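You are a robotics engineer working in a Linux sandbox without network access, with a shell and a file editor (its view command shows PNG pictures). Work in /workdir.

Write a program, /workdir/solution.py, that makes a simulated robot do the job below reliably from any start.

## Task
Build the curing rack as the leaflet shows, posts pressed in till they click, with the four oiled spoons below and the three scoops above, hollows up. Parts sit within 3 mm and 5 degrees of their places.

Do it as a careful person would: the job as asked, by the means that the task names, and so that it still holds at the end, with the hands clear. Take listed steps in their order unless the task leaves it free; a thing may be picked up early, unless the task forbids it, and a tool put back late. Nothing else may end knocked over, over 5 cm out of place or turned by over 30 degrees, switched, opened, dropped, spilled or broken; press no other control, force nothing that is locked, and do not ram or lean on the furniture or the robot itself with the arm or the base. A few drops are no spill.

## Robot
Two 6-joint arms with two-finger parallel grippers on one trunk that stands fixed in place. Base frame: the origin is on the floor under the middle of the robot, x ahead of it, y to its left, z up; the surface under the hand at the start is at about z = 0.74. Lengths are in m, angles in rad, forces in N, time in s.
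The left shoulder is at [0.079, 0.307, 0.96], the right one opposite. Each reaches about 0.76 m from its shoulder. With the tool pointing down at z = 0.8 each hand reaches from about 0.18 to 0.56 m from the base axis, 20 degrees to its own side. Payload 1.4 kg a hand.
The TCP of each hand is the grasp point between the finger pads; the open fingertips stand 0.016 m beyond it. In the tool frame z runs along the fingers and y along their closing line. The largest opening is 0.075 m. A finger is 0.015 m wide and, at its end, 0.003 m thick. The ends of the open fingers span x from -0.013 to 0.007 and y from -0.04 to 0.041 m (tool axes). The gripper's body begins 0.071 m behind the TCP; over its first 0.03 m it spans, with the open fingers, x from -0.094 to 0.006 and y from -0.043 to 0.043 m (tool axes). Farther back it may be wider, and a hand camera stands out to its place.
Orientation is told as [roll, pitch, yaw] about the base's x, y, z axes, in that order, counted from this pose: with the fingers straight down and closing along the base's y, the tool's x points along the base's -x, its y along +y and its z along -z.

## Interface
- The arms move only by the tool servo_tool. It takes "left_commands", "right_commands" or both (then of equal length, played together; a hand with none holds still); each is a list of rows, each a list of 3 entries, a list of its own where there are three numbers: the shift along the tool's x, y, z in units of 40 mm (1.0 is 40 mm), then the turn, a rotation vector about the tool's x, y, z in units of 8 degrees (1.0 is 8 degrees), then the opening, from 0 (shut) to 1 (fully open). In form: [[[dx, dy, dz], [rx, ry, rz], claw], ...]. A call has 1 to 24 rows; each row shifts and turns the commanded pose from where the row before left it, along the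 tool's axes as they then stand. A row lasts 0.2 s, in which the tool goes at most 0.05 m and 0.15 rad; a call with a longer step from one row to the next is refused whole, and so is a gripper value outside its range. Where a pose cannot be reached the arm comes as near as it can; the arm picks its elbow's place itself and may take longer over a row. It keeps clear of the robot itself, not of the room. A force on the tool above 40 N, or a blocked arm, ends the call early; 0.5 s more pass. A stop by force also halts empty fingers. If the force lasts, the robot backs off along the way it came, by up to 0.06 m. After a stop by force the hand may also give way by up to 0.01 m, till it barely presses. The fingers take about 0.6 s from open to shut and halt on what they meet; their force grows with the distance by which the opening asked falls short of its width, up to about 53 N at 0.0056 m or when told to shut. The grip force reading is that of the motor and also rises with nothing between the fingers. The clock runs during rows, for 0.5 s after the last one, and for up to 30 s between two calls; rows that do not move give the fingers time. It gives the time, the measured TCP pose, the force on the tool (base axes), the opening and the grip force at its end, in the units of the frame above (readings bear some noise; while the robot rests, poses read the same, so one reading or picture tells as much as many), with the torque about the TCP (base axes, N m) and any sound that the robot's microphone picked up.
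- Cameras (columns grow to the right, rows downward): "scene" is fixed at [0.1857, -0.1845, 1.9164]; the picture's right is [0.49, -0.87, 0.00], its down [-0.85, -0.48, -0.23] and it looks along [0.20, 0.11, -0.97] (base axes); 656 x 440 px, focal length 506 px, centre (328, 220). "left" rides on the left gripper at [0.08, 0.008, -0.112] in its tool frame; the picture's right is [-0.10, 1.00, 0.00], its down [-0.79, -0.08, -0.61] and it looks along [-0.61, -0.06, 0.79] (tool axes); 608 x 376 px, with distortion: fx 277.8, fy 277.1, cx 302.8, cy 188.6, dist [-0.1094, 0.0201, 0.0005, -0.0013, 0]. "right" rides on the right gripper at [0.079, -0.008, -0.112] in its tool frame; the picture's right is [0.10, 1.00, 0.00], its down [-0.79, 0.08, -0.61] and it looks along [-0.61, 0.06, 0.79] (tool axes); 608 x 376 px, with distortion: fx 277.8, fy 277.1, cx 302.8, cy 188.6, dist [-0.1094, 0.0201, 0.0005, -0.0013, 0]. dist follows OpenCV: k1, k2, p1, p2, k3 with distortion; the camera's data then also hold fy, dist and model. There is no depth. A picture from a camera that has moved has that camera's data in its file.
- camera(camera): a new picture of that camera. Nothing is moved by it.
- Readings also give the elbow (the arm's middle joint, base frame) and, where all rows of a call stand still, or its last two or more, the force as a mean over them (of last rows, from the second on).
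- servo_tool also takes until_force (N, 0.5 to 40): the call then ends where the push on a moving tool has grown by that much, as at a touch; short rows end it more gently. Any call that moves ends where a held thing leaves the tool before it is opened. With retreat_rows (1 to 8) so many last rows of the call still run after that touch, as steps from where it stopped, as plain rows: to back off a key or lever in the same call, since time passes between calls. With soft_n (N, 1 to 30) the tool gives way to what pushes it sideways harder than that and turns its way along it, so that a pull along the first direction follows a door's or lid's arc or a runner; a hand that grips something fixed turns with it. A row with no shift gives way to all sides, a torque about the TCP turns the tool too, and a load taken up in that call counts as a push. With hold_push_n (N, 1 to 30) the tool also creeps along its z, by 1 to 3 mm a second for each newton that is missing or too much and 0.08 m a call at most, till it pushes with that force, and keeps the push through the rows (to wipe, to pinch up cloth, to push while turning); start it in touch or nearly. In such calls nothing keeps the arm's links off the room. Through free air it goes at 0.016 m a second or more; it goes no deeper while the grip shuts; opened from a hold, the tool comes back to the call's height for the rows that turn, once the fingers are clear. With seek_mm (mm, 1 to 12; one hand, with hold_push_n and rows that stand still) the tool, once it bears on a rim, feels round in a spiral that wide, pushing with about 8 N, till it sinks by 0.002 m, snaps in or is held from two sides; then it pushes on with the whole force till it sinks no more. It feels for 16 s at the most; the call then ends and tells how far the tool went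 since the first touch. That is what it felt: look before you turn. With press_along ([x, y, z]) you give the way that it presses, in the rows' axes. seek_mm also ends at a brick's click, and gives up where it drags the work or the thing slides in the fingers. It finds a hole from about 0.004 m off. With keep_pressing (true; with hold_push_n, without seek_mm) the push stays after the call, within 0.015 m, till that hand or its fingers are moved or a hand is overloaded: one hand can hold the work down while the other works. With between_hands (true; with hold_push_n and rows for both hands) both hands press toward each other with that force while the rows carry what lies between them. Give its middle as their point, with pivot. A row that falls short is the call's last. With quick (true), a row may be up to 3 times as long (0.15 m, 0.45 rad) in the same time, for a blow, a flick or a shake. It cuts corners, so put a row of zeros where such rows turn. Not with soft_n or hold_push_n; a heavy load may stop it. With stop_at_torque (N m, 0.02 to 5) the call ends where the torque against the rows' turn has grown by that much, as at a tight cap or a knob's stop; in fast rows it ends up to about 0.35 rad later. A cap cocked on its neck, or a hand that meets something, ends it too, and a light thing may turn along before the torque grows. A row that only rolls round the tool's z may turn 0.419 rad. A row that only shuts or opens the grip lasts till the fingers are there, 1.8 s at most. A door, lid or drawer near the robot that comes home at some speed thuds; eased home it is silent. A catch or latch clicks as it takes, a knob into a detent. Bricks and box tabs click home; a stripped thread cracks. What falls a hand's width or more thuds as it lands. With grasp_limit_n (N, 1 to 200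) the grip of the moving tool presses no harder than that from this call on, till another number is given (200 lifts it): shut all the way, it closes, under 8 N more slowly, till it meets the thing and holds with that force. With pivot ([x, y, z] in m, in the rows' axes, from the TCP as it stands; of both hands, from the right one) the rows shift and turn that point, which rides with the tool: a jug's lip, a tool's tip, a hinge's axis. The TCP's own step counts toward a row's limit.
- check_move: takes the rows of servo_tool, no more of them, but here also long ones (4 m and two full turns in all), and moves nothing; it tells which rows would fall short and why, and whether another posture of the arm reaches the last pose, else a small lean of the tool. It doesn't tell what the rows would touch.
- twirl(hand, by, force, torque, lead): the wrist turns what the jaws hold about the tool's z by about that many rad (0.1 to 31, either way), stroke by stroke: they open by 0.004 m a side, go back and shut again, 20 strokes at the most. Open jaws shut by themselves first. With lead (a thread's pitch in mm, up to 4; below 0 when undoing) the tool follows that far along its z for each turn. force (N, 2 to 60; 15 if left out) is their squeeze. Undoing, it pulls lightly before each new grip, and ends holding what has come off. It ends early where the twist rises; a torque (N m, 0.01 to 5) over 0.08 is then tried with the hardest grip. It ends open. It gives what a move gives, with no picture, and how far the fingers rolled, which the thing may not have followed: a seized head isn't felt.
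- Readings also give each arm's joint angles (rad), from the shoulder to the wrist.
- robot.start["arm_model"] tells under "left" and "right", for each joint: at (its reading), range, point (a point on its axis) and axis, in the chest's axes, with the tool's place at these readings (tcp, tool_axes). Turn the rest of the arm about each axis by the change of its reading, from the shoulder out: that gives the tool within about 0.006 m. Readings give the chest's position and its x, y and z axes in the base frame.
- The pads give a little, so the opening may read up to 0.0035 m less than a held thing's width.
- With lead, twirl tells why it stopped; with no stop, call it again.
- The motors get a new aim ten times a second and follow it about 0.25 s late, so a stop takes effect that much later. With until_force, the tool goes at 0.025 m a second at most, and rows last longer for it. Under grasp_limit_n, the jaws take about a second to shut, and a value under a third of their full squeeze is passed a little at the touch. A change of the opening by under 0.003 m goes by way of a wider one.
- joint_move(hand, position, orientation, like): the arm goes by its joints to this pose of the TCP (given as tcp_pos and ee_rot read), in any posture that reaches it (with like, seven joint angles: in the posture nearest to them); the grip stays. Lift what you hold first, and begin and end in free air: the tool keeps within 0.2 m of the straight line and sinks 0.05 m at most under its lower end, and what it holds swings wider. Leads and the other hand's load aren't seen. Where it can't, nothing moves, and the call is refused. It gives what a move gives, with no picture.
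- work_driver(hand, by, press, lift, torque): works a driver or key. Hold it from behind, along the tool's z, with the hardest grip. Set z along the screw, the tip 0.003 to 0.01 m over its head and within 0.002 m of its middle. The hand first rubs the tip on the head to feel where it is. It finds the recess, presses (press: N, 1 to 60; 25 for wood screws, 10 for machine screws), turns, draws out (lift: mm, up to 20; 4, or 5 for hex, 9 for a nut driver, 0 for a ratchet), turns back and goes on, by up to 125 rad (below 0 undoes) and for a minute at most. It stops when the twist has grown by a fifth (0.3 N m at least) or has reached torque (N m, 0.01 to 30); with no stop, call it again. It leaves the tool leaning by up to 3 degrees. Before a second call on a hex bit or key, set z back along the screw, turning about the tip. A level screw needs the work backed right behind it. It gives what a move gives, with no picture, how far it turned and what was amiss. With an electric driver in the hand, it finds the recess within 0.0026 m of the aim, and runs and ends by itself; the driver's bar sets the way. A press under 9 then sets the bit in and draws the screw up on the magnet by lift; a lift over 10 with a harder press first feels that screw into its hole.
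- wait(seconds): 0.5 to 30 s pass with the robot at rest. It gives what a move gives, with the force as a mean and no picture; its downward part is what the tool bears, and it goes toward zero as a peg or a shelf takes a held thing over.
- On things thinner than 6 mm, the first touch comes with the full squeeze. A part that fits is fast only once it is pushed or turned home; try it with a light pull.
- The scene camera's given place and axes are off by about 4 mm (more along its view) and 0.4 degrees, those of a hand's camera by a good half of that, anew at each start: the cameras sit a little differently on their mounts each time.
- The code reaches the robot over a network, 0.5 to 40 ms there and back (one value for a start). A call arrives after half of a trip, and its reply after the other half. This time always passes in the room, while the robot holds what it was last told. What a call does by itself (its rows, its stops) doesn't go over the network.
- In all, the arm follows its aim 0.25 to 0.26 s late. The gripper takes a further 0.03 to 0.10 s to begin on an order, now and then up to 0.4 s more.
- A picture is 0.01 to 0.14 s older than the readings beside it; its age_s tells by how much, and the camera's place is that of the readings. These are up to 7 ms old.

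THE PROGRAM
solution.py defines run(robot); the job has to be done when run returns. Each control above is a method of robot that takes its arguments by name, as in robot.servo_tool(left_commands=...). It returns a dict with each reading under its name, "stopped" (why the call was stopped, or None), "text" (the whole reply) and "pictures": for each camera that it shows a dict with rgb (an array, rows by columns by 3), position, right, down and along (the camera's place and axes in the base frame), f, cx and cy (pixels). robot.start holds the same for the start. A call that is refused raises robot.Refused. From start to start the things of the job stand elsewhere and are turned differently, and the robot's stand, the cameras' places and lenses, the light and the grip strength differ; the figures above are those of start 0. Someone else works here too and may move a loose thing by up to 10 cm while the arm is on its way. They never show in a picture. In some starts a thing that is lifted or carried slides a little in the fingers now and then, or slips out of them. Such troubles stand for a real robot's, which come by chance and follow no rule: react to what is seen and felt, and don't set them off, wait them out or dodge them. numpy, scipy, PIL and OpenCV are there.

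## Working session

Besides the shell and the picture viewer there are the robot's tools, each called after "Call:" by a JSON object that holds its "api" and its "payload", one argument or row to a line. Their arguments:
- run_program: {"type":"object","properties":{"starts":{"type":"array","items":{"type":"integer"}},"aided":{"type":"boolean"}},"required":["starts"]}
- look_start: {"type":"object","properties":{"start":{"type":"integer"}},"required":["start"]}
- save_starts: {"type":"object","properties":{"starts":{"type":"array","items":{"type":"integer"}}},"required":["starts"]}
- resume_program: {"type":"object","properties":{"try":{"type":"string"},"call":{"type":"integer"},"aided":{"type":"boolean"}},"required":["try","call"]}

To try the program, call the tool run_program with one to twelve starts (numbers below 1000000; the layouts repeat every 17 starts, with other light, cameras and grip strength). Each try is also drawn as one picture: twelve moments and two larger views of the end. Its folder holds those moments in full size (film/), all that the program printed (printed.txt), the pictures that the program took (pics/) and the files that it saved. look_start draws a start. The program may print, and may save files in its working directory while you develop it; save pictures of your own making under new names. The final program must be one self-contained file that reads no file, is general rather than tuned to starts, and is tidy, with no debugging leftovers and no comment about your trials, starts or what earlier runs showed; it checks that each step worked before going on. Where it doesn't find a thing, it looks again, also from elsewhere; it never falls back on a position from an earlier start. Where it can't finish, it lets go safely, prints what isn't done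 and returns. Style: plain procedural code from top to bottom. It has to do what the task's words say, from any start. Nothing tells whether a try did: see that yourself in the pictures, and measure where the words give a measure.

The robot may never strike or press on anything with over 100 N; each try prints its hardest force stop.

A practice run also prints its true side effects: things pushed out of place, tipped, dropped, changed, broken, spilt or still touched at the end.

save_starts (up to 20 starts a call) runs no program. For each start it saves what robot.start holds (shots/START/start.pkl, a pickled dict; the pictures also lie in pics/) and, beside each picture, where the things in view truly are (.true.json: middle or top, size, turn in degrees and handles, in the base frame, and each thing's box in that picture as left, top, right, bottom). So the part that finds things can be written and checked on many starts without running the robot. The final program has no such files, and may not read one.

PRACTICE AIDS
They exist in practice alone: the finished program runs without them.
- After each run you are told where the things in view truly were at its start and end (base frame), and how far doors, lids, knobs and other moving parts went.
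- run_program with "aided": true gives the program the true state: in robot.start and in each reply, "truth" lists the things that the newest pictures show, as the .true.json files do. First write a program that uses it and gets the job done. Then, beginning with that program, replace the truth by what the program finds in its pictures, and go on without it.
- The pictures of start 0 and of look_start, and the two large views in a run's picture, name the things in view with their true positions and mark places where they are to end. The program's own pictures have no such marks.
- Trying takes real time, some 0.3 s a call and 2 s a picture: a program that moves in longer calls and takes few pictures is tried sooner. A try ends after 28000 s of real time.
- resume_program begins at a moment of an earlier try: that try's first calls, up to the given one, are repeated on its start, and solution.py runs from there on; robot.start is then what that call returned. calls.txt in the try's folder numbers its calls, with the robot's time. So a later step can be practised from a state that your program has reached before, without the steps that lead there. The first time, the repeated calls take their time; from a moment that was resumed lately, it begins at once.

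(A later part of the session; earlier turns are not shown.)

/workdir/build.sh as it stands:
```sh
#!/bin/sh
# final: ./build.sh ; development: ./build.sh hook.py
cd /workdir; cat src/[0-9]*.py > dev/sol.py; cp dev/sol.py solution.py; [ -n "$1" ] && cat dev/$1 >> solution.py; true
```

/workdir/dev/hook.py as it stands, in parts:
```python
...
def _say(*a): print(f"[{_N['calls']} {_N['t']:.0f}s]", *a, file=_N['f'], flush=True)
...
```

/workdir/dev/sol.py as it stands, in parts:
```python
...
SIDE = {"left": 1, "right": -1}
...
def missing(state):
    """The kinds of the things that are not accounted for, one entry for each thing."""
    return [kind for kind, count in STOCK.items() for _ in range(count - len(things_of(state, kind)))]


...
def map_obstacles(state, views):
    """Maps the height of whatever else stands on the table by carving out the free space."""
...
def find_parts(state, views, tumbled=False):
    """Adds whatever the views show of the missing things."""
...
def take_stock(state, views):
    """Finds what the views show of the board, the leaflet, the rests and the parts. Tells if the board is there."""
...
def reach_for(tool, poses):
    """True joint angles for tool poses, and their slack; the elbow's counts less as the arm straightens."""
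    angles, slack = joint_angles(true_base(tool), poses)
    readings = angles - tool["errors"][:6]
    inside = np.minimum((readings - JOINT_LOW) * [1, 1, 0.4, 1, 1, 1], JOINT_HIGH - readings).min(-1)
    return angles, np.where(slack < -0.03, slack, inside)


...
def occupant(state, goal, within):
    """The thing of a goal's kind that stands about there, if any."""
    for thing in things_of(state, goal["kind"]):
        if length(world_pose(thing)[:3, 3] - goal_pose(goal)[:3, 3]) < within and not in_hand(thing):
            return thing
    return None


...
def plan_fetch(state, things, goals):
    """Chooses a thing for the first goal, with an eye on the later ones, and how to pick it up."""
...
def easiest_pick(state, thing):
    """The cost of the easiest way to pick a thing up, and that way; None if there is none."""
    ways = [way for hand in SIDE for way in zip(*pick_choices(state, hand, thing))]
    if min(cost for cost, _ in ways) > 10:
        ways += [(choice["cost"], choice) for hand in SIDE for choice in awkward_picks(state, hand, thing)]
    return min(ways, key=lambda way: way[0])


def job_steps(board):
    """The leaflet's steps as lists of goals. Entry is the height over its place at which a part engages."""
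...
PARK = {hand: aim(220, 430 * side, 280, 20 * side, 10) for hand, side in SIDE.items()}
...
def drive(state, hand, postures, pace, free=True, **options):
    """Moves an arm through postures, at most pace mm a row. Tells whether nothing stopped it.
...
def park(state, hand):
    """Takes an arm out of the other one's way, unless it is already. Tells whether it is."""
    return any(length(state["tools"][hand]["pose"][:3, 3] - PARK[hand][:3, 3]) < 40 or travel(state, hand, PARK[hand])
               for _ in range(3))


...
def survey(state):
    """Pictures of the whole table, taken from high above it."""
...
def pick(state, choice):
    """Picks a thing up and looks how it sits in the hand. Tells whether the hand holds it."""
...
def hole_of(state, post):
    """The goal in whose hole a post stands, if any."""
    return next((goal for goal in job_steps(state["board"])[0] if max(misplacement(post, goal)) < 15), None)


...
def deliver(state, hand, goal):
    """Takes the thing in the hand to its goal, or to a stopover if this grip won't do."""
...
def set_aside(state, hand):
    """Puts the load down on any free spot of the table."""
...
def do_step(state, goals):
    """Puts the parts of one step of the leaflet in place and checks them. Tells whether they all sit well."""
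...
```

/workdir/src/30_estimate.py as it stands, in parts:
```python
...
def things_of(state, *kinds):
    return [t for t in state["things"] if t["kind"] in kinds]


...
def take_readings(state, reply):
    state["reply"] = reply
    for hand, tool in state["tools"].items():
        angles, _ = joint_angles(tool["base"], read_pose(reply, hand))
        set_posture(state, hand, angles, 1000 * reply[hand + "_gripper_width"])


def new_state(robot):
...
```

```bash
cd /workdir; cat src/70_watch.py; cat dev/endchk.py; head -20 dev/e024.txt; cat dev/last.py
```

```text
# ---------------------------------------------------------------- keeping track

DRIFT_SIGMA = np.array([0.1, 0.1, 0.05, 0.03 * DEG, 0.03 * DEG, 0.05 * DEG])
NUDGE_SIGMA = np.array([5, 5, 0.05, 0.02 * DEG, 0.02 * DEG, 4 * DEG])
TUMBLE_SIGMA = np.array([4, 4, 3, 6 * DEG, 6 * DEG, 5 * DEG])
GRIP_SIGMA = np.array([0.7, 0.3, 0.8, 0.7 * DEG, 1 * DEG, 1 * DEG])
SLIP_SIGMA = np.array([5, 0.3, 5, 1.5 * DEG, 9 * DEG, 1.5 * DEG])
LEAN_SIGMA = np.array([0.1, 0.1, 0.1, 2.5 * DEG, 2.5 * DEG, 0])
SHUT = 1.5
SURVEY = {
    "left": [(440, 40, 190, 60, -20), (440, 40, 230, -30, 15), (480, 160, 230, -120, -20),
             (400, 460, 230, -30, 0), (240, 460, 230, -30, -20), (360, 460, 280, 30, 15),
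             (440, 400, 280, 60, 15), (400, 340, 280, 120, -20)],
    "right": [(360, 40, 230, -60, -20), (480, -260, 190, 90, -20), (400, -260, 280, 120, -20),
              (280, -380, 280, 30, 15), (280, -320, 230, 0, -10), (480, -320, 280, 0, 15),
              (400, -380, 280, -60, 15), (400, -380, 280, -120, -20)]}
OUTLOOKS = aim(*grid(np.arange(200, 561, 45), np.arange(-560, 561, 70), (130, 190, 250),
                     np.arange(-120, 121, 30), (-20, 0, 20)))


def allow_for_a_move(state, thing, size=1.0):
    """Loosens a thing in the ways in which it can have moved."""
    if in_hand(thing):
        loosen(state, thing, size * SLIP_SIGMA, thing["parent"]["pose"])
    elif thing["kind"] == "post" and thing["parent"]:
        loosen(state, thing, size * LEAN_SIGMA)
    else:
        flat = thing["parent"] is None and thing["kind"] not in CARVED and thing["pose"][2, 2] > 0.999
        loosen(state, thing, size * (NUDGE_SIGMA if flat else TUMBLE_SIGMA), shift(*middle_of(thing)))


def forget(state, thing):
    state["lost"].append(middle_of(thing) * [1, 1, 0])
    remove_thing(state, thing)


def holds(state, hand):
    """Whether the hand still has its load; if not, the load counts as lost."""
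    tool = state["tools"][hand]
    if tool["held"] and tool["opening"] < SHUT:
        forget(state, tool["held"])
        tool["held"] = None
    return tool["held"] is not None


def measure_moved(state, thing, view):
    """Fits a thing as having moved; a load that fits badly is also tried as swung round.

    Gives the best fit and the pose that it begins from.
    """
    start, tries = thing["pose"], []
    for angle in (0, -12, 12, -25, 25, -40, 40):
        thing["pose"] = turn(1, angle * DEG) @ start
        tries.append((measure(state, thing, view, size_sigma=0.012 * in_hand(thing)), thing["pose"]))
        if not in_hand(thing) or support_of(tries[-1][0]) > (0.7 if angle else 0.55):
            break
    thing["pose"] = start
    return max(tries, key=lambda entry: support_of(entry[0]) * evidence_of(entry[0]))


def support_of(fit):
    return fit["support"] if fit else 0


def evidence_of(fit):
    """The length of outline, in pixels, that a picture bears out."""
    return fit["support"] * fit["shown"] if fit else 0


def reconsider(state, thing, view):
    """Decides whether a thing has stayed, has moved a little or is gone. Gives how well it fits.

    The notches of a comb look all alike from close by, so one that has moved is looked for anew.
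    """
    carved_load = in_hand(thing) and thing["kind"] in CARVED
    stayed, covariance = measure(state, thing, view, size_sigma=0.04 * carved_load), state["covariance"].copy()
    allow_for_a_move(state, thing)
    moved, start = measure_moved(state, thing, view)
    if support_of(moved) > max(0.55, support_of(stayed) + 0.13) and evidence_of(moved) > max(40, evidence_of(stayed)):
        thing["pose"] = start
        accept(state, moved)
        ground(state, thing)
        thing["seen"] = True
        if thing["kind"] in COMBS and thing["parent"] is None and length(moved["twist"][:3]) > 5:
            forget(state, thing)
            return 0
    else:
        state["covariance"] = covariance
        if support_of(stayed) > 0.45:
            accept(state, stayed)
            thing["seen"] |= evidence_of(stayed) > 40
    support = max(support_of(stayed), support_of(moved))
    if thing is state["board"]:
        return support if stayed and stayed["shown"] > 200 else None
    like, unlike = presence(state, thing, view)
    if unlike > max(15, like) and support < 0.55 and not in_hand(thing) and not thing["fast"]:
        forget(state, thing)
    return support


def look(state, hand, focus=()):
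    """Takes a picture and brings the estimate in line with it.

    A thing that fits badly, or is in focus, is also tried as having moved.
    """
    tool, board, view = state["tools"][hand], state["board"], photograph(state, hand)
    camera = world_pose(tool["camera"])
    shown = []
    for thing, pose in stage(state, view):
        if thing["slot"] is not None and thing["kind"] != "leaflet":
            points = apply(inverse(camera) @ pose, SHAPES[thing["kind"]]["points"])
            size = (in_picture(view, project(view, points), 3) / length(points) * (length(points) < 520)).sum()
            if size > 0.05:
                shown.append((-size, len(shown), thing))
    for finger in tool["fingers"] * (tool["opening"] > 55):
        fit = measure(state, finger, view)
        if support_of(fit) > 0.45:
            accept(state, fit)
    doubtful, rack_stands = [], False
    for _, _, thing in sorted(shown):
        loosen(state, thing, DRIFT_SIGMA * (0.3 if thing["fast"] or in_hand(thing) else 1))
        fit = None if is_among(thing, focus) or in_hand(thing) else measure(state, thing, view)
        if support_of(fit) > 0.6 and fit["surprise"] < 20:
            accept(state, fit)
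            rack_stands |= is_among(board, (thing, thing["parent"])) and fit["shown"] > 100
        elif is_among(thing, focus) or in_hand(thing):
            doubtful.append(thing)
        elif fit and fit["shown"] > 60 and (thing["kind"] == "post" or not thing["fast"]):
            doubtful.append(thing)
    board["adrift"] &= not rack_stands
    for thing in sorted(doubtful, key=lambda t: t["parent"] is not None):
        if is_among(thing, state["things"]) and not (thing["parent"] is board and board["adrift"]):
            support = reconsider(state, thing, view)
            if thing is board and support is not None:
                board["adrift"] = support < 0.4 and not rack_stands
    return view


def belied(state, thing, view):
    """Whether a close view shows plainly that a thing doesn't lie as it is thought to. Posts show too faintly."""
    fit = measure(state, thing, view) if thing["kind"] != "post" else None
    return fit is not None and fit["shown"] > 150 and fit["support"] < 0.27


def look_at(state, point, count, distance=260.0, focus=()):
    """Pictures of a point from several sides, by whichever hand sees it best."""
    options = []
    for hand, tool in state["tools"].items():
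        eyes = OUTLOOKS @ tool["mount"]
        x, y, z = apply(inverse(eyes), point[None])[:, 0].T
        x, y, sight = x / np.maximum(z, 1), y / np.maximum(z, 1), point - eyes[:, :3, 3]
        costs = (x / 0.5) ** 2 + ((y + 0.25) / 0.2) ** 2 + ((length(sight) - distance) / 70) ** 2
        costs += 8 * (1 + unit(sight)[:, 2]) + 2 * (length(tool["pose"][:3, 3] - PARK[hand][:3, 3]) < 40)
        costs += 0.5 * strain(tool, OUTLOOKS, 0)[1] + length(OUTLOOKS[:, :3, 3] - tool["pose"][:3, 3]) / 300
        costs += state["random"].uniform(0, 1, len(costs))
        best = np.argsort(costs)[:200]
        best = best[costs[best] < np.inf]
        best = best[margins(state, tool, reach_for(tool, OUTLOOKS[best])[0]) >= SAFE_GAP] if len(best) else best
        options += [[costs[i], hand, OUTLOOKS[i], unit(sight[i])] for i in best]
    views = []
    for _ in range(min(count + 3, len(options))):
        _, hand, pose, sight = min(options, key=lambda option: option[0])
        for option in options:
            option[0] += 8 * np.exp(-(length(option[3] - sight) / 0.4) ** 2) + 2 * (option[1] != hand)
        if travel(state, hand, pose, None if state["tools"][hand]["held"] else 75):
            views.append(look(state, hand, focus))
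        if len(views) == count:
            break
    return views


def survey(state):
    """Pictures of the whole table, taken from high above it."""
    views = []
    for hand, places in SURVEY.items():
        tool = state["tools"][hand]
        for pose in [aim(*place) for place in places]:
            if "field" in state:
                if travel(state, hand, pose, None if tool["held"] else 75):
                    views.append(look(state, hand))
            else:
                drive(state, hand, [reach_for(tool, pose)[0]], 45)
                views.append(photograph(state, hand))
        if "field" not in state:
            drive(state, hand, [reach_for(tool, PARK[hand])[0]], 45)
    return views


def identify(state, views):
    """Finds a board that was moved, and the missing things, in some views."""
    if state["board"]["adrift"] and find_board(state, views, 2):
        state["board"]["adrift"] = False
    if missing(state) and views:
        find_parts(state, views, True)
    take_readings(state, state["reply"])


def look_for(state, kind):
    """Looks for lost things where they were last, and all over the table if one of a kind stays missing."""
    views = []
    spots = state["lost"] + [middle_of(state["board"])] * int(state["board"]["adrift"])
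    for i, spot in enumerate(spots):
        if all(length(spot - earlier) > 80 for earlier in spots[:i]):
            views += look_at(state, spot, 3, 330)
    state["lost"] = []
    identify(state, views)
    if (state["board"]["adrift"] or kind in missing(state)) and state["surveys"] < 4:
        state["surveys"] += 1
        identify(state, views + survey(state))


import numpy as np,sys
# start: board x y yaw | spoons x y yaw *4 | scoops *3 | combs (handle,bowl,handle,bowl) x y | spacers x y...
def chk(txt):
  for l in txt.strip().split('\n'):
    n,b,sp,sc,co,spa=[np.array(p.split(),float) for p in l.split('|')]
    a=np.radians(b[2]%180-90); R=np.array([[np.cos(a),np.sin(a)],[-np.sin(a),np.cos(a)]])
    def err(P,G): 
        L=(P-b[:2])@R.T; return np.linalg.norm(L[:,None]-np.array(G)[None],axis=2).min(1)
    sp=sp.reshape(-1,3); sc=sc.reshape(-1,3)
    print(int(n[0]),'spoon',err(sp[:,:2],[(-17.5,u) for u in(-75,-25,25,75)]).round(1),'scoop',err(sc[:,:2],[(9.5,u) for u in(-66,0,66)]).round(1),'comb',err(co.reshape(-1,2),[(39,0),(-39,0)]).round(1),'spacer',err(spa.reshape(-1,2),[(x,y) for x in(39,-39) for y in(122,-122)]).round(1),'yaw',abs(np.r_[sp[:,2],sc[:,2]]-np.degrees(a)).max().round())
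chk(open(sys.argv[1]).read())
153|487 -60 -93|474 15 -2 470 -35 -2 466 -134 -2 467 -85 -3|499 6 -3 494 -126 -3 496 -60 -3|448 -58 526 -62 447 -60 526 -63|532 60 442 -181 520 -185
154|447 19 89|427 -55 -1 430 46 -1 431 96 -1 428 -5 -1|454 -46 -2 457 20 -1 458 86 -1|408 20 485 18 407 19 487 18|405 -103 483 -104
155|430 100 -90|413 24 0 414 75 1 412 175 1 412 125 0|440 35 -2 439 166 0 439 101 0|391 100 469 101 391 100 468 99|391 222 391 -23 469 -21 469 222
156|431 -16 83|404 -89 -7 409 -38 -7 416 11 -7 422 60 -6|448 48 -7 440 -17 -7 432 -82 -6|392 -11 469 -21 392 -13 468 -21|377 -134 484 101 454 -143 406 110
157|493 -38 95|482 -115 5 477 -64 6 473 -14 5 469 35 6|496 29 5 508 -102 5 502 -37 4|454 -42 532 -34 454 -42 531 -34|520 87 543 -156 466 -164
158|451 133 -88|437 58 2 430 208 2 433 108 2 433 157 2|463 69 1 458 200 2 460 134 2|412 132 490 135 413 133 490 135|416 10 408 254 494 12
159|493 34 -91|474 -40 -1 477 60 0 475 10 0 477 110 -1|502 35 -1 502 -31 -1 503 101 -1|453 35 532 34 453 35 532 33|534 155 451 -88 529 -89
160|503 202 92|482 277 2 486 177 2 489 127 2 484 227 2|511 203 2 514 137 3 509 269 2|464 201 542 203 463 202 541 202|460 324 546 81 538 324 467 79
161|473 36 -87|458 -39 3 457 10 3 454 61 3 451 111 3|487 -28 2 484 37 2 479 103 4|434 34 512 38 433 35 513 39|518 -83 506 160 440 -88 428 157
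162|375 5 -89|356 79 3 358 -20 1 358 31 1 358 -70 1|385 5 0 386 -60 1 385 71 2|336 4 414 5 337 4 414 5|412 128 415 -117 338 -118 335 126
163|477 69 -88|461 -6 2 458 94 2 460 43 2 457 144 1|484 135 2 487 4 2 487 70 2|438 68 515 69 437 67 515 69|441 -55 511 192 518 -52
164|481 51 -90|463 127 0 463 27 0 465 77 0 462 -22 0|489 51 0 492 118 1 490 -14 -1|442 52 520 51 441 51 518 51|443 174 441 -71 519 -71 520 173
import cv2,glob,sys,numpy as np,re,json
ims=[]
for d in sorted(glob.glob(f'/workdir/runs/{sys.argv[1]}_*')):
    fs=sorted([f for f in glob.glob(d+'/pics/*.png')],key=lambda f:int(re.findall(r'(\d+)_\w+\.png',f)[0]))
    im=cv2.imread(fs[-int(sys.argv[2])])[0:260,104:504].copy()
    cv2.putText(im,d[-3:],(4,18),0,.6,(0,255,255),2); ims.append(im)
while len(ims)%4: ims.append(ims[0]*0)
cv2.imwrite('/workdir/v/last.png',np.vstack([np.hstack(ims[i:i+4]) for i in range(0,len(ims),4)]))
```

```bash
cd /workdir; cp dev/hook.py dev/hook_post.py; cat >> dev/hook_post.py <<'EOF'

def _run(robot):
    state = new_state(robot)
    for hand, tool in state["tools"].items():
        drive(state, hand, [reach_for(tool, PARK[hand])[0]], 45)
    views = survey(state)
    take_stock(state, views)
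    if missing(state):
        find_parts(state, views, True)
    map_obstacles(state, views)
    take_readings(state, state["reply"])
    posts = job_steps(state["board"])[0]
    loose = dict(posts[0], press=False)
    _say('TEST a')
    choice = plan_fetch(state, things_of(state, 'post'), [loose])
    if choice and pick(state, choice):
        deliver(state, choice['hand'], loose)
    post = occupant(state, loose, 15)
    _say('TEST b')
    if post:
        other = dict(posts[1], press=False)
        choice = plan_fetch(state, [post], [other])
        if choice and pick(state, choice):
            deliver(state, choice['hand'], other)
    _say('TEST c')
    others = [p for p in things_of(state, 'post') if not hole_of(state, p)]
    choice = easiest_pick(state, others[0])[1]
    if choice and pick(state, choice):
        set_aside(state, choice['hand'])
    _say('TEST step')
    print('posts', do_step(state, posts))
    for hand in SIDE:
        park(state, hand)
EOF
./build.sh hook_post.py; python3 -c "import solution"; cat dev/chk.py | head -40; cat dev/ov.py | head -40
```

```text
# last true place of each part in the board's axes, against its goal
from dv import *
for run in sys.argv[1:]:
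    L=[r.get('truth',[]) for n,kw,r in readlog(run)]
    b=[t for T in L for t in T if t['name']=='drip board'][-1]; B=true_pose(b)[1]
    if B[1,0]>0: B=B@turn(2,np.pi)
    out=[]
    for kind,name,spots,v,z in (('spoon','oiled spoon',SPOON_SPOTS,-17.5,38),('scoop','oiled scoop',SCOOP_SPOTS,9.5,90)):
        for u in spots:
            for T in L[::-1]:
                bb=[t for t in T if t['name']=='drip board']; Bk=B
                if bb:
                    Bk=true_pose(bb[0])[1]
                    if Bk[1,0]>0: Bk=Bk@turn(2,np.pi)
                c=[(apply(inverse(Bk),(np.array(t['centre'])*1000-[0,0,740])[None])[0]-[u,v,z],t) for t in T if t['name']==name]
                c=[(e,t) for e,t in c if length(e)<24]
                if c:
                    e,t=c[0]; out.append(f"{kind[:2]}[{e[0]:.1f} {e[1]:.1f} {e[2]:.0f} y{(t['yaw']-yaw_of(Bk)-90+180)%360-180:.0f} t{t['tilt']}]"+'!'*bool(length(e)>2.5 or t['tilt']>3)); break
            else: out.append(kind[:2]+'[none]!')
    print(run,*out)
import sys,re,os
F=os.environ.get('F')
for run in sys.argv[1:]:
    out=[]
    for l in open(f'/workdir/runs/{run}/trace.txt'):
        m=re.match(r'\[(\d+) (\d+)s\] (.*)',l)
        if not m: continue
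        n,t,s=m.groups(); s=s.strip(); w=s.split()
        if w[0]=='PLAN': out.append(f"| {n} "+(s if w[1]=='NONE' else ''.join(x[:3] for x in s[5:s.index('[')].split())+(':l' if ' left ' in s else ':r')+re.search(r'tilt (\d+)',s)[1]+('s'+re.search(r'skew (\d+)',s)[1]+'b'*(float(re.search(r' w (\S+)',s)[1])>45)).replace('s0','',1 if 'skew 0' in s and 'w 25.0' in s or 'skew 0' in s and float(re.search(r' w (\S+)',s)[1])<45 else 0)))
        elif w[0] in('pick','line_up','engage','lay','thread','plug') and w[1]=='False': out.append('!'+w[0])
        elif w[0]=='travel' and 'False' in s: out.append('!travel')
        elif w[0]=='reseat': out.append('STRAIGHTEN')
        elif w[0]=='put': out.append('!put' if w[1]=='False' else 'T'*('table' in s)+re.sub(r'\s+',' ',s[s.index('off')+4:]).replace('[ ','[').replace(' fast','F').replace('. ',' '))
        elif w[0]=='feel' and F: out.append('f'+w[1])
        elif w[0]=='FORGET': out.append(f'FORGET@{n}:'+w[1])
        elif w[0]=='IDENTIFY': out.append('ID'+w[1]+s[s.index('->'):].replace("'",''))
        elif w[0]=='STOPPED': out.append(f'STOP@{n}')
        elif w[0]=='HEARD': out.append(w[1].strip("[]',")[:5])
        elif w[0] in('back_off','leave'): out.append(w[0].upper()+'@'+n)
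        elif w[0]=='inspect': out.append('i')
        elif w[0]=='set_aside': out.append('ASIDE')
        elif w[0]=='SURVEY': out.append(s)
        elif w[0]=='STEP': out.append(f'({t}s)' if 'True' in s else 'FAILED')
    print('==',run,' '.join(out))
```

Call:
{"api": "run_program", "payload": {
  "starts": [153,155,157,159,160,162,164,166],
  "aided": true
}}

```text
start 153: the program ran to its end; ended at 942 s after 573 calls; force stops 0; side effects: none; picture: runs/028_start153/film.png
truly, at the start (base frame, m): drip board middle [0.487, -0.06, 0.749], turned -93.0 degrees; spacer middle [0.269, -0.098, 0.753], turned 81.0 degrees; spacer middle [0.599, 0.026, 0.753], turned -175.0 degrees; spacer middle [0.264, -0.38, 0.753], turned -153.0 degrees; spacer middle [0.362, 0.068, 0.753], turned 31.0 degrees; spoon handle comb middle [0.426, -0.603, 0.751], turned 179.0 degrees; spoon bowl comb middle [0.323, -0.102, 0.751], turned 87.0 degrees; oiled spoon middle [0.372, 0.439, 0.746], turned -3.0 degrees; oiled spoon middle [0.381, 0.303, 0.76], turned 30.0 degrees; oiled spoon middle [0.387, 0.214, 0.76], turned 9.0 degrees; oiled spoon middle [0.369, 0.127, 0.759], turned -1.0 degrees; scoop handle comb middle [0.521, -0.305, 0.751], turned -13.0 degrees; scoop bowl comb middle [0.434, -0.406, 0.751], turned 0.0 degrees; oiled scoop middle [0.616, 0.366, 0.764], turned 22.0 degrees; oiled scoop middle [0.676, 0.237, 0.76], turned 177.0 degrees; oiled scoop middle [0.611, 0.161, 0.764], turned -5.0 degrees
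truly, at the end (base frame, m): drip board middle [0.453, -0.11, 0.749], turned -77.0 degrees; spacer middle [0.269, -0.098, 0.753], turned 81.0 degrees; spacer middle [0.599, 0.026, 0.753], turned -175.0 degrees; spacer middle [0.264, -0.38, 0.753], turned -153.0 degrees; spacer middle [0.362, 0.068, 0.753], turned 31.0 degrees; spoon handle comb middle [0.426, -0.603, 0.751], turned 179.0 degrees; spoon bowl comb middle [0.336, -0.111, 0.751], turned 97.0 degrees; oiled spoon middle [0.372, 0.439, 0.746], turned -3.0 degrees; oiled spoon middle [0.381, 0.303, 0.76], turned 30.0 degrees; oiled spoon middle [0.387, 0.214, 0.76], turned 9.0 degrees; oiled spoon middle [0.369, 0.127, 0.759], turned -1.0 degrees; scoop handle comb middle [0.521, -0.305, 0.751], turned -13.0 degrees; scoop bowl comb middle [0.434, -0.406, 0.751], turned 0.0 degrees; oiled scoop middle [0.616, 0.366, 0.764], turned 22.0 degrees; oiled scoop middle [0.676, 0.237, 0.76], turned 177.0 degrees; oiled scoop middle [0.611, 0.161, 0.764], turned -5.0 degrees
posts False
cpu 85 calls 573 looks 137

start 155: the program ran to its end; ended at 695 s after 469 calls; force stops 0; side effects: none; picture: runs/028_start155/film.png
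truly, at the start (base frame, m): drip board middle [0.43, 0.1, 0.749], turned -90.0 degrees; spacer middle [0.308, 0.209, 0.753], turned -131.0 degrees; spacer middle [0.316, 0.022, 0.753], turned -100.0 degrees; spacer middle [0.54, 0.06, 0.753], turned 12.0 degrees; spacer middle [0.223, -0.006, 0.753], turned 54.0 degrees; spoon handle comb middle [0.377, -0.252, 0.751], turned -170.0 degrees; spoon bowl comb middle [0.38, -0.095, 0.751], turned 0.0 degrees; oiled spoon middle [0.289, 0.586, 0.746], turned -170.0 degrees; oiled spoon middle [0.322, 0.472, 0.76], turned 10.0 degrees; oiled spoon middle [0.29, 0.392, 0.76], turned 4.0 degrees; oiled spoon middle [0.241, 0.118, 0.746], turned 83.0 degrees; scoop handle comb middle [0.389, -0.168, 0.751], turned -9.0 degrees; scoop bowl comb middle [0.42, -0.406, 0.751], turned 179.0 degrees; oiled scoop middle [0.582, 0.633, 0.75], turned -69.0 degrees; oiled scoop middle [0.612, 0.419, 0.75], turned 166.0 degrees; oiled scoop middle [0.509, 0.361, 0.764], turned -7.0 degrees
truly, at the end (base frame, m): drip board middle [0.428, 0.088, 0.749], turned -90.0 degrees; spacer middle [0.308, 0.209, 0.753], turned -131.0 degrees; spacer middle [0.316, 0.022, 0.753], turned -100.0 degrees; spacer middle [0.54, 0.06, 0.753], turned 12.0 degrees; spacer middle [0.223, -0.006, 0.753], turned 54.0 degrees; spoon handle comb middle [0.377, -0.252, 0.751], turned -170.0 degrees; spoon bowl comb middle [0.38, -0.095, 0.751], turned 0.0 degrees; oiled spoon middle [0.289, 0.586, 0.746], turned -170.0 degrees; oiled spoon middle [0.322, 0.472, 0.76], turned 10.0 degrees; oiled spoon middle [0.29, 0.392, 0.76], turned 4.0 degrees; oiled spoon middle [0.241, 0.118, 0.746], turned 83.0 degrees; scoop handle comb middle [0.389, -0.168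, 0.751], turned -9.0 degrees; scoop bowl comb middle [0.42, -0.406, 0.751], turned 179.0 degrees; oiled scoop middle [0.582, 0.633, 0.75], turned -69.0 degrees; oiled scoop middle [0.612, 0.419, 0.75], turned 166.0 degrees; oiled scoop middle [0.509, 0.361, 0.764], turned -7.0 degrees
posts True
cpu 57 calls 469 looks 96

start 157: the program ran to its end; ended at 1362 s after 831 calls; force stops 0; side effects: none; picture: runs/028_start157/film.png
truly, at the start (base frame, m): drip board middle [0.493, -0.038, 0.749], turned 96.0 degrees; spacer middle [0.273, 0.044, 0.753], turned -132.0 degrees; spacer middle [0.349, -0.009, 0.753], turned -115.0 degrees; spacer middle [0.358, 0.064, 0.753], turned -115.0 degrees; spacer middle [0.334, -0.095, 0.753], turned 170.0 degrees; spoon handle comb middle [0.432, -0.354, 0.751], turned -3.0 degrees; spoon bowl comb middle [0.398, -0.219, 0.751], turned 1.0 degrees; oiled spoon middle [0.32, 0.372, 0.76], turned -179.0 degrees; oiled spoon middle [0.355, 0.311, 0.76], turned -3.0 degrees; oiled spoon middle [0.351, 0.242, 0.76], turned -3.0 degrees; oiled spoon middle [0.348, 0.173, 0.76], turned -3.0 degrees; scoop handle comb middle [0.454, -0.29, 0.751], turned -8.0 degrees; scoop bowl comb middle [0.45, -0.412, 0.751], turned 1.0 degrees; oiled scoop middle [0.611, 0.411, 0.75], turned -86.0 degrees; oiled scoop middle [0.438, 0.466, 0.75], turned 171.0 degrees; oiled scoop middle [0.529, 0.285, 0.764], turned 155.0 degrees
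truly, at the end (base frame, m): drip board middle [0.416, -0.046, 0.749], turned 116.0 degrees; spacer middle [0.264, 0.073, 0.753], turned -109.0 degrees; spacer middle [0.268, -0.053, 0.753], turned -101.0 degrees; spacer middle [0.356, 0.126, 0.752], turned -155.0 degrees; spacer middle [0.285, -0.07, 0.753], turned -179.0 degrees; spoon handle comb middle [0.432, -0.354, 0.751], turned -3.0 degrees; spoon bowl comb middle [0.399, -0.262, 0.751], turned -10.0 degrees; oiled spoon middle [0.319, 0.371, 0.76], turned -179.0 degrees; oiled spoon middle [0.354, 0.311, 0.76], turned -3.0 degrees; oiled spoon middle [0.35, 0.226, 0.76], turned 11.0 degrees; oiled spoon middle [0.347, 0.173, 0.76], turned -3.0 degrees; scoop handle comb middle [0.454, -0.294, 0.751], turned -10.0 degrees; scoop bowl comb middle [0.45, -0.412, 0.751], turned 1.0 degrees; oiled scoop middle [0.611, 0.411, 0.75], turned -86.0 degrees; oiled scoop middle [0.438, 0.466, 0.75], turned 171.0 degrees; oiled scoop middle [0.526, 0.287, 0.764], turned 154.0 degrees
posts True
cpu 145 calls 831 looks 196

start 159: the program ran to its end; ended at 1188 s after 870 calls; force stops 0; side effects: none; picture: runs/028_start159/film.png
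truly, at the start (base frame, m): drip board middle [0.492, 0.034, 0.749], turned -91.0 degrees; spacer middle [0.314, 0.229, 0.753], turned 162.0 degrees; spacer middle [0.387, 0.165, 0.753], turned 89.0 degrees; spacer middle [0.276, 0.013, 0.753], turned -103.0 degrees; spacer middle [0.284, -0.038, 0.753], turned -21.0 degrees; spoon handle comb middle [0.442, -0.263, 0.751], turned -4.0 degrees; spoon bowl comb middle [0.428, -0.148, 0.751], turned 1.0 degrees; oiled spoon middle [0.293, 0.473, 0.746], turned -90.0 degrees; oiled spoon middle [0.432, 0.425, 0.76], turned -2.0 degrees; oiled spoon middle [0.429, 0.356, 0.76], turned -2.0 degrees; oiled spoon middle [0.427, 0.287, 0.76], turned -2.0 degrees; scoop handle comb middle [0.414, -0.193, 0.751], turned -2.0 degrees; scoop bowl comb middle [0.493, -0.318, 0.751], turned -2.0 degrees; oiled scoop middle [0.691, 0.478, 0.75], turned -118.0 degrees; oiled scoop middle [0.598, 0.369, 0.764], turned -4.0 degrees; oiled scoop middle [0.587, 0.477, 0.758], turned -77.0 degrees
truly, at the end (base frame, m): drip board middle [0.458, 0.003, 0.749], turned -80.0 degrees; spacer middle [0.314, 0.229, 0.753], turned 162.0 degrees; spacer middle [0.387, 0.165, 0.753], turned 89.0 degrees; spacer middle [0.276, 0.013, 0.753], turned -103.0 degrees; spacer middle [0.284, -0.038, 0.753], turned -21.0 degrees; spoon handle comb middle [0.442, -0.263, 0.751], turned -4.0 degrees; spoon bowl comb middle [0.427, -0.16, 0.751], turned 3.0 degrees; oiled spoon middle [0.293, 0.473, 0.746], turned -90.0 degrees; oiled spoon middle [0.432, 0.425, 0.76], turned -2.0 degrees; oiled spoon middle [0.429, 0.356, 0.76], turned -2.0 degrees; oiled spoon middle [0.427, 0.287, 0.76], turned -2.0 degrees; scoop handle comb middle [0.414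, -0.194, 0.751], turned -2.0 degrees; scoop bowl comb middle [0.493, -0.318, 0.751], turned -2.0 degrees; oiled scoop middle [0.691, 0.478, 0.75], turned -118.0 degrees; oiled scoop middle [0.598, 0.369, 0.764], turned -4.0 degrees; oiled scoop middle [0.587, 0.477, 0.758], turned -77.0 degrees
posts True
cpu 86 calls 870 looks 198

start 160: the program ran to its end; ended at 638 s after 417 calls; force stops 0; side effects: none; picture: runs/028_start160/film.png
truly, at the start (base frame, m): drip board middle [0.503, 0.202, 0.749], turned 92.0 degrees; spacer middle [0.249, 0.35, 0.753], turned 1.0 degrees; spacer middle [0.384, 0.153, 0.753], turned 126.0 degrees; spacer middle [0.308, 0.127, 0.753], turned 131.0 degrees; spacer middle [0.49, -0.153, 0.753], turned -145.0 degrees; spoon handle comb middle [0.38, -0.103, 0.751], turned 0.0 degrees; spoon bowl comb middle [0.381, 0.019, 0.751], turned -3.0 degrees; oiled spoon middle [0.424, 0.72, 0.746], turned -26.0 degrees; oiled spoon middle [0.336, 0.562, 0.76], turned -1.0 degrees; oiled spoon middle [0.296, 0.271, 0.746], turned 173.0 degrees; oiled spoon middle [0.309, 0.412, 0.76], turned 0.0 degrees; scoop handle comb middle [0.332, -0.059, 0.751], turned -1.0 degrees; scoop bowl comb middle [0.443, -0.322, 0.751], turned -160.0 degrees; oiled scoop middle [0.575, 0.624, 0.764], turned 70.0 degrees; oiled scoop middle [0.328, 0.478, 0.758], turned 174.0 degrees; oiled scoop middle [0.537, 0.392, 0.765], turned 8.0 degrees
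truly, at the end (base frame, m): drip board middle [0.476, 0.151, 0.749], turned 98.0 degrees; spacer middle [0.249, 0.35, 0.753], turned 1.0 degrees; spacer middle [0.384, 0.153, 0.753], turned 126.0 degrees; spacer middle [0.308, 0.127, 0.753], turned 131.0 degrees; spacer middle [0.49, -0.153, 0.753], turned -145.0 degrees; spoon handle comb middle [0.38, -0.103, 0.751], turned 0.0 degrees; spoon bowl comb middle [0.379, -0.004, 0.751], turned -12.0 degrees; oiled spoon middle [0.424, 0.72, 0.746], turned -26.0 degrees; oiled spoon middle [0.336, 0.562, 0.76], turned -1.0 degrees; oiled spoon middle [0.296, 0.271, 0.746], turned 173.0 degrees; oiled spoon middle [0.309, 0.412, 0.76], turned 0.0 degrees; scoop handle comb middle [0.332, -0.059, 0.751], turned -1.0 degrees; scoop bowl comb middle [0.443, -0.322, 0.751], turned -160.0 degrees; oiled scoop middle [0.575, 0.624, 0.764], turned 70.0 degrees; oiled scoop middle [0.328, 0.478, 0.758], turned 174.0 degrees; oiled scoop middle [0.537, 0.392, 0.765], turned 8.0 degrees
posts True
cpu 55 calls 417 looks 97

start 162: the program ran to its end; ended at 617 s after 413 calls; force stops 0; side effects: none; picture: runs/028_start162/film.png
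truly, at the start (base frame, m): drip board middle [0.375, 0.005, 0.749], turned -89.0 degrees; spacer middle [0.501, 0.103, 0.753], turned 133.0 degrees; spacer middle [0.255, 0.076, 0.753], turned 147.0 degrees; spacer middle [0.25, -0.116, 0.753], turned 114.0 degrees; spacer middle [0.572, -0.025, 0.753], turned 179.0 degrees; spoon handle comb middle [0.386, -0.256, 0.751], turned -6.0 degrees; spoon bowl comb middle [0.36, -0.167, 0.751], turned -1.0 degrees; oiled spoon middle [0.32, 0.471, 0.75], turned 71.0 degrees; oiled spoon middle [0.317, 0.342, 0.76], turned -3.0 degrees; oiled spoon middle [0.313, 0.273, 0.76], turned -3.0 degrees; oiled spoon middle [0.31, 0.204, 0.76], turned -3.0 degrees; scoop handle comb middle [0.207, -0.368, 0.751], turned 92.0 degrees; scoop bowl comb middle [0.527, -0.531, 0.751], turned -178.0 degrees; oiled scoop middle [0.588, 0.456, 0.758], turned -10.0 degrees; oiled scoop middle [0.587, 0.376, 0.758], turned -1.0 degrees; oiled scoop middle [0.564, 0.259, 0.765], turned 13.0 degrees
truly, at the end (base frame, m): drip board middle [0.369, -0.009, 0.749], turned -88.0 degrees; spacer middle [0.501, 0.103, 0.753], turned 133.0 degrees; spacer middle [0.255, 0.076, 0.753], turned 147.0 degrees; spacer middle [0.25, -0.116, 0.753], turned 114.0 degrees; spacer middle [0.572, -0.025, 0.753], turned 179.0 degrees; spoon handle comb middle [0.386, -0.256, 0.751], turned -6.0 degrees; spoon bowl comb middle [0.36, -0.167, 0.751], turned -1.0 degrees; oiled spoon middle [0.32, 0.471, 0.75], turned 71.0 degrees; oiled spoon middle [0.317, 0.342, 0.76], turned -3.0 degrees; oiled spoon middle [0.313, 0.273, 0.76], turned -3.0 degrees; oiled spoon middle [0.31, 0.204, 0.76], turned -3.0 degrees; scoop handle comb middle [0.207,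 -0.368, 0.751], turned 92.0 degrees; scoop bowl comb middle [0.527, -0.531, 0.751], turned -178.0 degrees; oiled scoop middle [0.588, 0.456, 0.758], turned -10.0 degrees; oiled scoop middle [0.587, 0.376, 0.758], turned -1.0 degrees; oiled scoop middle [0.564, 0.259, 0.765], turned 13.0 degrees
posts True
cpu 48 calls 413 looks 82

start 164: the program ran to its end; ended at 1504 s after 931 calls; force stops 0; side effects: none; picture: runs/028_start164/film.png
truly, at the start (base frame, m): drip board middle [0.48, 0.05, 0.749], turned -90.0 degrees; spacer middle [0.369, 0.042, 0.753], turned 4.0 degrees; spacer middle [0.298, 0.092, 0.753], turned -150.0 degrees; spacer middle [0.623, 0.014, 0.753], turned 62.0 degrees; spacer middle [0.344, -0.009, 0.753], turned 148.0 degrees; spoon handle comb middle [0.51, -0.266, 0.751], turned 9.0 degrees; spoon bowl comb middle [0.432, -0.139, 0.751], turned 0.0 degrees; oiled spoon middle [0.355, 0.499, 0.76], turned -7.0 degrees; oiled spoon middle [0.346, 0.431, 0.76], turned -7.0 degrees; oiled spoon middle [0.614, 0.441, 0.757], turned 3.0 degrees; oiled spoon middle [0.368, 0.281, 0.76], turned -23.0 degrees; scoop handle comb middle [0.508, -0.197, 0.751], turned -4.0 degrees; scoop bowl comb middle [0.246, -0.273, 0.751], turned 91.0 degrees; oiled scoop middle [0.52, 0.554, 0.75], turned -7.0 degrees; oiled scoop middle [0.554, 0.367, 0.764], turned -2.0 degrees; oiled scoop middle [0.562, 0.266, 0.758], turned -87.0 degrees
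truly, at the end (base frame, m): drip board middle [0.46, 0.022, 0.749], turned -58.0 degrees; spacer middle [0.33, 0.013, 0.752], turned -58.0 degrees; spacer middle [0.298, 0.092, 0.753], turned -150.0 degrees; spacer middle [0.623, 0.014, 0.753], turned 62.0 degrees; spacer middle [0.351, -0.05, 0.753], turned 160.0 degrees; spoon handle comb middle [0.51, -0.266, 0.751], turned 9.0 degrees; spoon bowl comb middle [0.438, -0.179, 0.751], turned 2.0 degrees; oiled spoon middle [0.355, 0.499, 0.76], turned -7.0 degrees; oiled spoon middle [0.346, 0.431, 0.76], turned -7.0 degrees; oiled spoon middle [0.614, 0.441, 0.757], turned 3.0 degrees; oiled spoon middle [0.368, 0.281, 0.76], turned -23.0 degrees; scoop handle comb middle [0.508, -0.204, 0.751], turned -1.0 degrees; scoop bowl comb middle [0.246, -0.273, 0.751], turned 91.0 degrees; oiled scoop middle [0.52, 0.554, 0.75], turned -7.0 degrees; oiled scoop middle [0.554, 0.367, 0.764], turned -2.0 degrees; oiled scoop middle [0.562, 0.266, 0.758], turned -87.0 degrees
posts True
cpu 153 calls 931 looks 216

start 166: the program ran to its end; ended at 790 s after 512 calls; force stops 0; side effects: none; picture: runs/028_start166/film.png
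truly, at the start (base frame, m): drip board middle [0.472, 0.036, 0.749], turned -82.0 degrees; spacer middle [0.319, 0.081, 0.753], turned 180.0 degrees; spacer middle [0.305, 0.136, 0.753], turned 41.0 degrees; spacer middle [0.235, 0.095, 0.753], turned 112.0 degrees; spacer middle [0.344, 0.009, 0.753], turned 170.0 degrees; spoon handle comb middle [0.397, -0.253, 0.751], turned -1.0 degrees; spoon bowl comb middle [0.345, -0.164, 0.751], turned 2.0 degrees; oiled spoon middle [0.308, 0.489, 0.76], turned -6.0 degrees; oiled spoon middle [0.301, 0.421, 0.76], turned -6.0 degrees; oiled spoon middle [0.293, 0.352, 0.76], turned -6.0 degrees; oiled spoon middle [0.286, 0.283, 0.76], turned -6.0 degrees; scoop handle comb middle [0.431, -0.211, 0.751], turned 0.0 degrees; scoop bowl comb middle [0.366, -0.34, 0.751], turned 3.0 degrees; oiled scoop middle [0.48, 0.558, 0.758], turned 29.0 degrees; oiled scoop middle [0.507, 0.446, 0.756], turned -81.0 degrees; oiled scoop middle [0.511, 0.325, 0.764], turned 7.0 degrees
truly, at the end (base frame, m): drip board middle [0.448, -0.033, 0.749], turned -62.0 degrees; spacer middle [0.31, 0.076, 0.753], turned -178.0 degrees; spacer middle [0.305, 0.136, 0.753], turned 41.0 degrees; spacer middle [0.235, 0.095, 0.753], turned 112.0 degrees; spacer middle [0.223, 0.069, 0.752], turned 106.0 degrees; spoon handle comb middle [0.397, -0.256, 0.751], turned -3.0 degrees; spoon bowl comb middle [0.35, -0.194, 0.751], turned -8.0 degrees; oiled spoon middle [0.308, 0.489, 0.76], turned -6.0 degrees; oiled spoon middle [0.301, 0.421, 0.76], turned -6.0 degrees; oiled spoon middle [0.293, 0.352, 0.76], turned -6.0 degrees; oiled spoon middle [0.286, 0.283, 0.76], turned -6.0 degrees; scoop handle comb middle [0.431, -0.229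, 0.751], turned -7.0 degrees; scoop bowl comb middle [0.366, -0.34, 0.751], turned 3.0 degrees; oiled scoop middle [0.48, 0.558, 0.758], turned 29.0 degrees; oiled scoop middle [0.507, 0.446, 0.756], turned -81.0 degrees; oiled scoop middle [0.511, 0.325, 0.764], turned 7.0 degrees
posts True
cpu 72 calls 512 looks 109
```

```bash
cd /workdir; ./build.sh; python3 dev/ov.py 028_start153 028_start155 028_start157 028_start159 028_start160 028_start162 028_start164 028_start166
```

```text
== 028_start153 SURVEY missing [] | 36 pos:r40 [3.4 0.2] | 75 pos:l30 ID3-> [] ID19-> [] !line_up !engage !plug !put ID3-> [] ID19-> [] FORGET@238:spoon [3 0.2] FORGET@311:post T[2.2 0 ] ASIDE ID6-> [] | 331 pos:r19 ID3-> [] snap [0.4 0.4]F | 380 pos:r10 snap [0.6 0.7]F | 427 pos:r10 snap [0.2 0.2]F | 465 PLAN NONE post | 472 PLAN NONE post | 478 PLAN NONE post | 484 PLAN NONE post | 490 PLAN NONE post | 496 PLAN NONE post | 502 PLAN NONE post | 509 PLAN NONE post | 515 PLAN NONE post | 521 PLAN NONE post | 527 PLAN NONE post | 533 PLAN NONE post | 539 PLAN NONE post | 545 PLAN NONE post | 551 PLAN NONE post | 558 PLAN NONE post | 564 PLAN NONE post FAILED
== 028_start155 SURVEY missing [] | 36 pos:r50 [3.2 0.6] | 79 pos:l1 ID3-> [] [3.1 0.6] FORGET@147:post T[2 0.] ASIDE ID3-> [] | 157 pos:l11 snap [0.7 0.8]F | 201 pos:r40 snap [0.5 0.6]F | 269 pos:r10 snap [0.4 0.5]F | 316 PLAN NONE post | 323 PLAN NONE post | 329 pos:r5s1 T[1.6 0.4] ASIDE | 351 pos:r5s1 T[1.1 0.1] ASIDE | 374 pos:r2s3 T[0.9 0.2] | 405 pos:l25 snap [0.1 0.1]F i (690s)
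== 028_start157 SURVEY missing [] | 36 pos:r40 [4.4 1.2] | 145 pos:l20 FORGET@175:scoop ID3-> [] FORGET@213:spoon ID19-> [] FORGET@233:spacer !line_up !engage !plug !put ID9-> [spacer] ID25-> [spacer] !line_up !engage !plug !put ID3-> [spacer] ID19-> [spacer] !line_up !engage !plug !put FORGET@392:spacer ID3-> [spacer, spacer] ID19-> [spacer] !line_up !engage !plug !put FORGET@457:spacer ID3-> [spacer, spacer] !line_up !engage !plug !put ID3-> [spacer, spacer] !line_up !engage !plug !put !travel !put !line_up !lay !put !line_up !lay !put FORGET@496:post LEAVE@499 ASIDE !line_up !lay !put !line_up !lay !put FORGET@535:post T[1.5 0 ] ASIDE FORGET@540:spacer ID6-> [] | 555 pos:l36 FORGET@560:spacer snap [0.1 0.1]F ID3-> [] | 614 pos:r20 snap [0.1 0.1]F | 678 pos:r15 snap [0.2 0.3]F | 710 PLAN NONE post | 716 PLAN NONE post | 722 pos:l20 T[1.3 0.2] | 749 pos:l25 snap [0.2 0.3]F i (1356s)
== 028_start159 SURVEY missing [] | 36 pos:r50 [3 0.1] | 79 pos:l20 FORGET@107:spoon ID3-> [] !engage !plug !put !engage !plug !put !engage !plug !put [3 0.] FORGET@490:post T[0.3 0 ] ASIDE ID3-> [] | 500 pos:l10 FORGET@510:post !pick ID3-> [post] ID19-> [post] | 574 pos:r40 snap [0.6 0.6]F ID0-> [post] ID16-> [] | 673 pos:r12 T[3.6 1.2] | 696 pos:r25 snap [0.1 0.1]F | 769 pos:r25 T[1.3 0.3] | 796 pos:r25 snap [0.3 0.1]F | 830 pos:r10 snap [0.1 0.1]F i (1182s)
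== 028_start160 SURVEY missing [] | 36 pos:l30 [4.1 1.5] | 66 pos:l10 FORGET@93:spoon ID3-> [] !line_up !engage !plug !put ID3-> [] !line_up !engage !plug !put ID3-> [] [3.2 0.7] FORGET@175:post T[1.1 0 ] ASIDE ID3-> [] | 186 pos:l10 FORGET@213:spoon ID3-> [] snap [0.1 0.1]F | 235 pos:l30 snap [0 0.]F | 264 pos:r24s3 T[1.2 0.2] | 291 pos:l6 T[1.4 0.6] | 316 pos:l25 snap [0 0.]F | 370 pos:r18 snap [0.1 0 ]F i (631s)
== 028_start162 SURVEY missing [] | 36 pos:r30 [4 1.3] | 73 pos:l1 ID3-> [] !plug !put [5.3 0.7] FORGET@179:post T[1.2 0 ] ASIDE ID3-> [] | 190 pos:l9 snap [1 1.2]F | 248 pos:r21s2 !pick | 270 pos:r1s6 !pick | 273 pos:r3s2 T[5 0.9] | 297 pos:r25 snap [0.3 0.4]F | 333 pos:r10 snap [0.6 0.7]F | 364 pos:r10 snap [0.5 0.6]F i (610s)
== 028_start164 SURVEY missing [] | 36 pos:r50 [3.9 0.6] | 77 pos:l10 FORGET@104:spoon ID3-> [] ID19-> [] FORGET@165:spacer !line_up !engage !plug !put ID6-> [spacer] !line_up !engage !plug !put FORGET@216:scoop FORGET@222:spoon ID3-> [spacer] ID19-> [spacer] !line_up !engage !plug !put ID3-> [spacer] ID19-> [spacer] !line_up !engage !plug !put ID3-> [spacer] ID19-> [spacer] !line_up !engage !plug !put ID3-> [spacer] !line_up !engage !plug !put !line_up !lay !put !line_up !lay !put !line_up !lay !put FORGET@432:post LEAVE@435 ASIDE !line_up !lay !put !line_up !lay !put !line_up !lay !put FORGET@459:post LEAVE@462 ASIDE ID9-> [spacer] | 490 pos:l25 !pick | 500 pos:r2s6 T[10 0.2] | 525 pos:r25 !plug !put !line_up !engage !plug !put ID3-> [spacer] T[1.3 1.4] | 708 pos:r25 snap [0.2 0.1]F | 766 pos:r20 snap [0.4 0.6]F | 795 pos:l2s12 T[1.9 0.4] | 820 pos:r25 FORGET@825:spacer snap [0.3 0.3]F ID3-> [] | 890 pos:r10 snap [0.2 0.4]F i (1498s)
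== 028_start166 SURVEY missing [] | 36 pos:r50 [4.6 0.7] | 80 pos:l10 FORGET@111:scoop FORGET@111:spacer ID3-> [] FORGET@114:scoop FORGET@140:spoon ID19-> [] !line_up !engage !plug !put [2.9 0.2] FORGET@258:post T[1.7 0 ] ASIDE ID9-> [] | 288 pos:l10 FORGET@311:scoop FORGET@311:spoon ID3-> [] snap [0.2 0.3]F | 345 pos:r10 snap [0.8 0.9]F | 380 pos:r36s14 T[3.4 0.4] | 408 pos:r25s2 snap [0.1 0.2]F | 472 pos:r10 snap [0.4 0.4]F i (784s)
```

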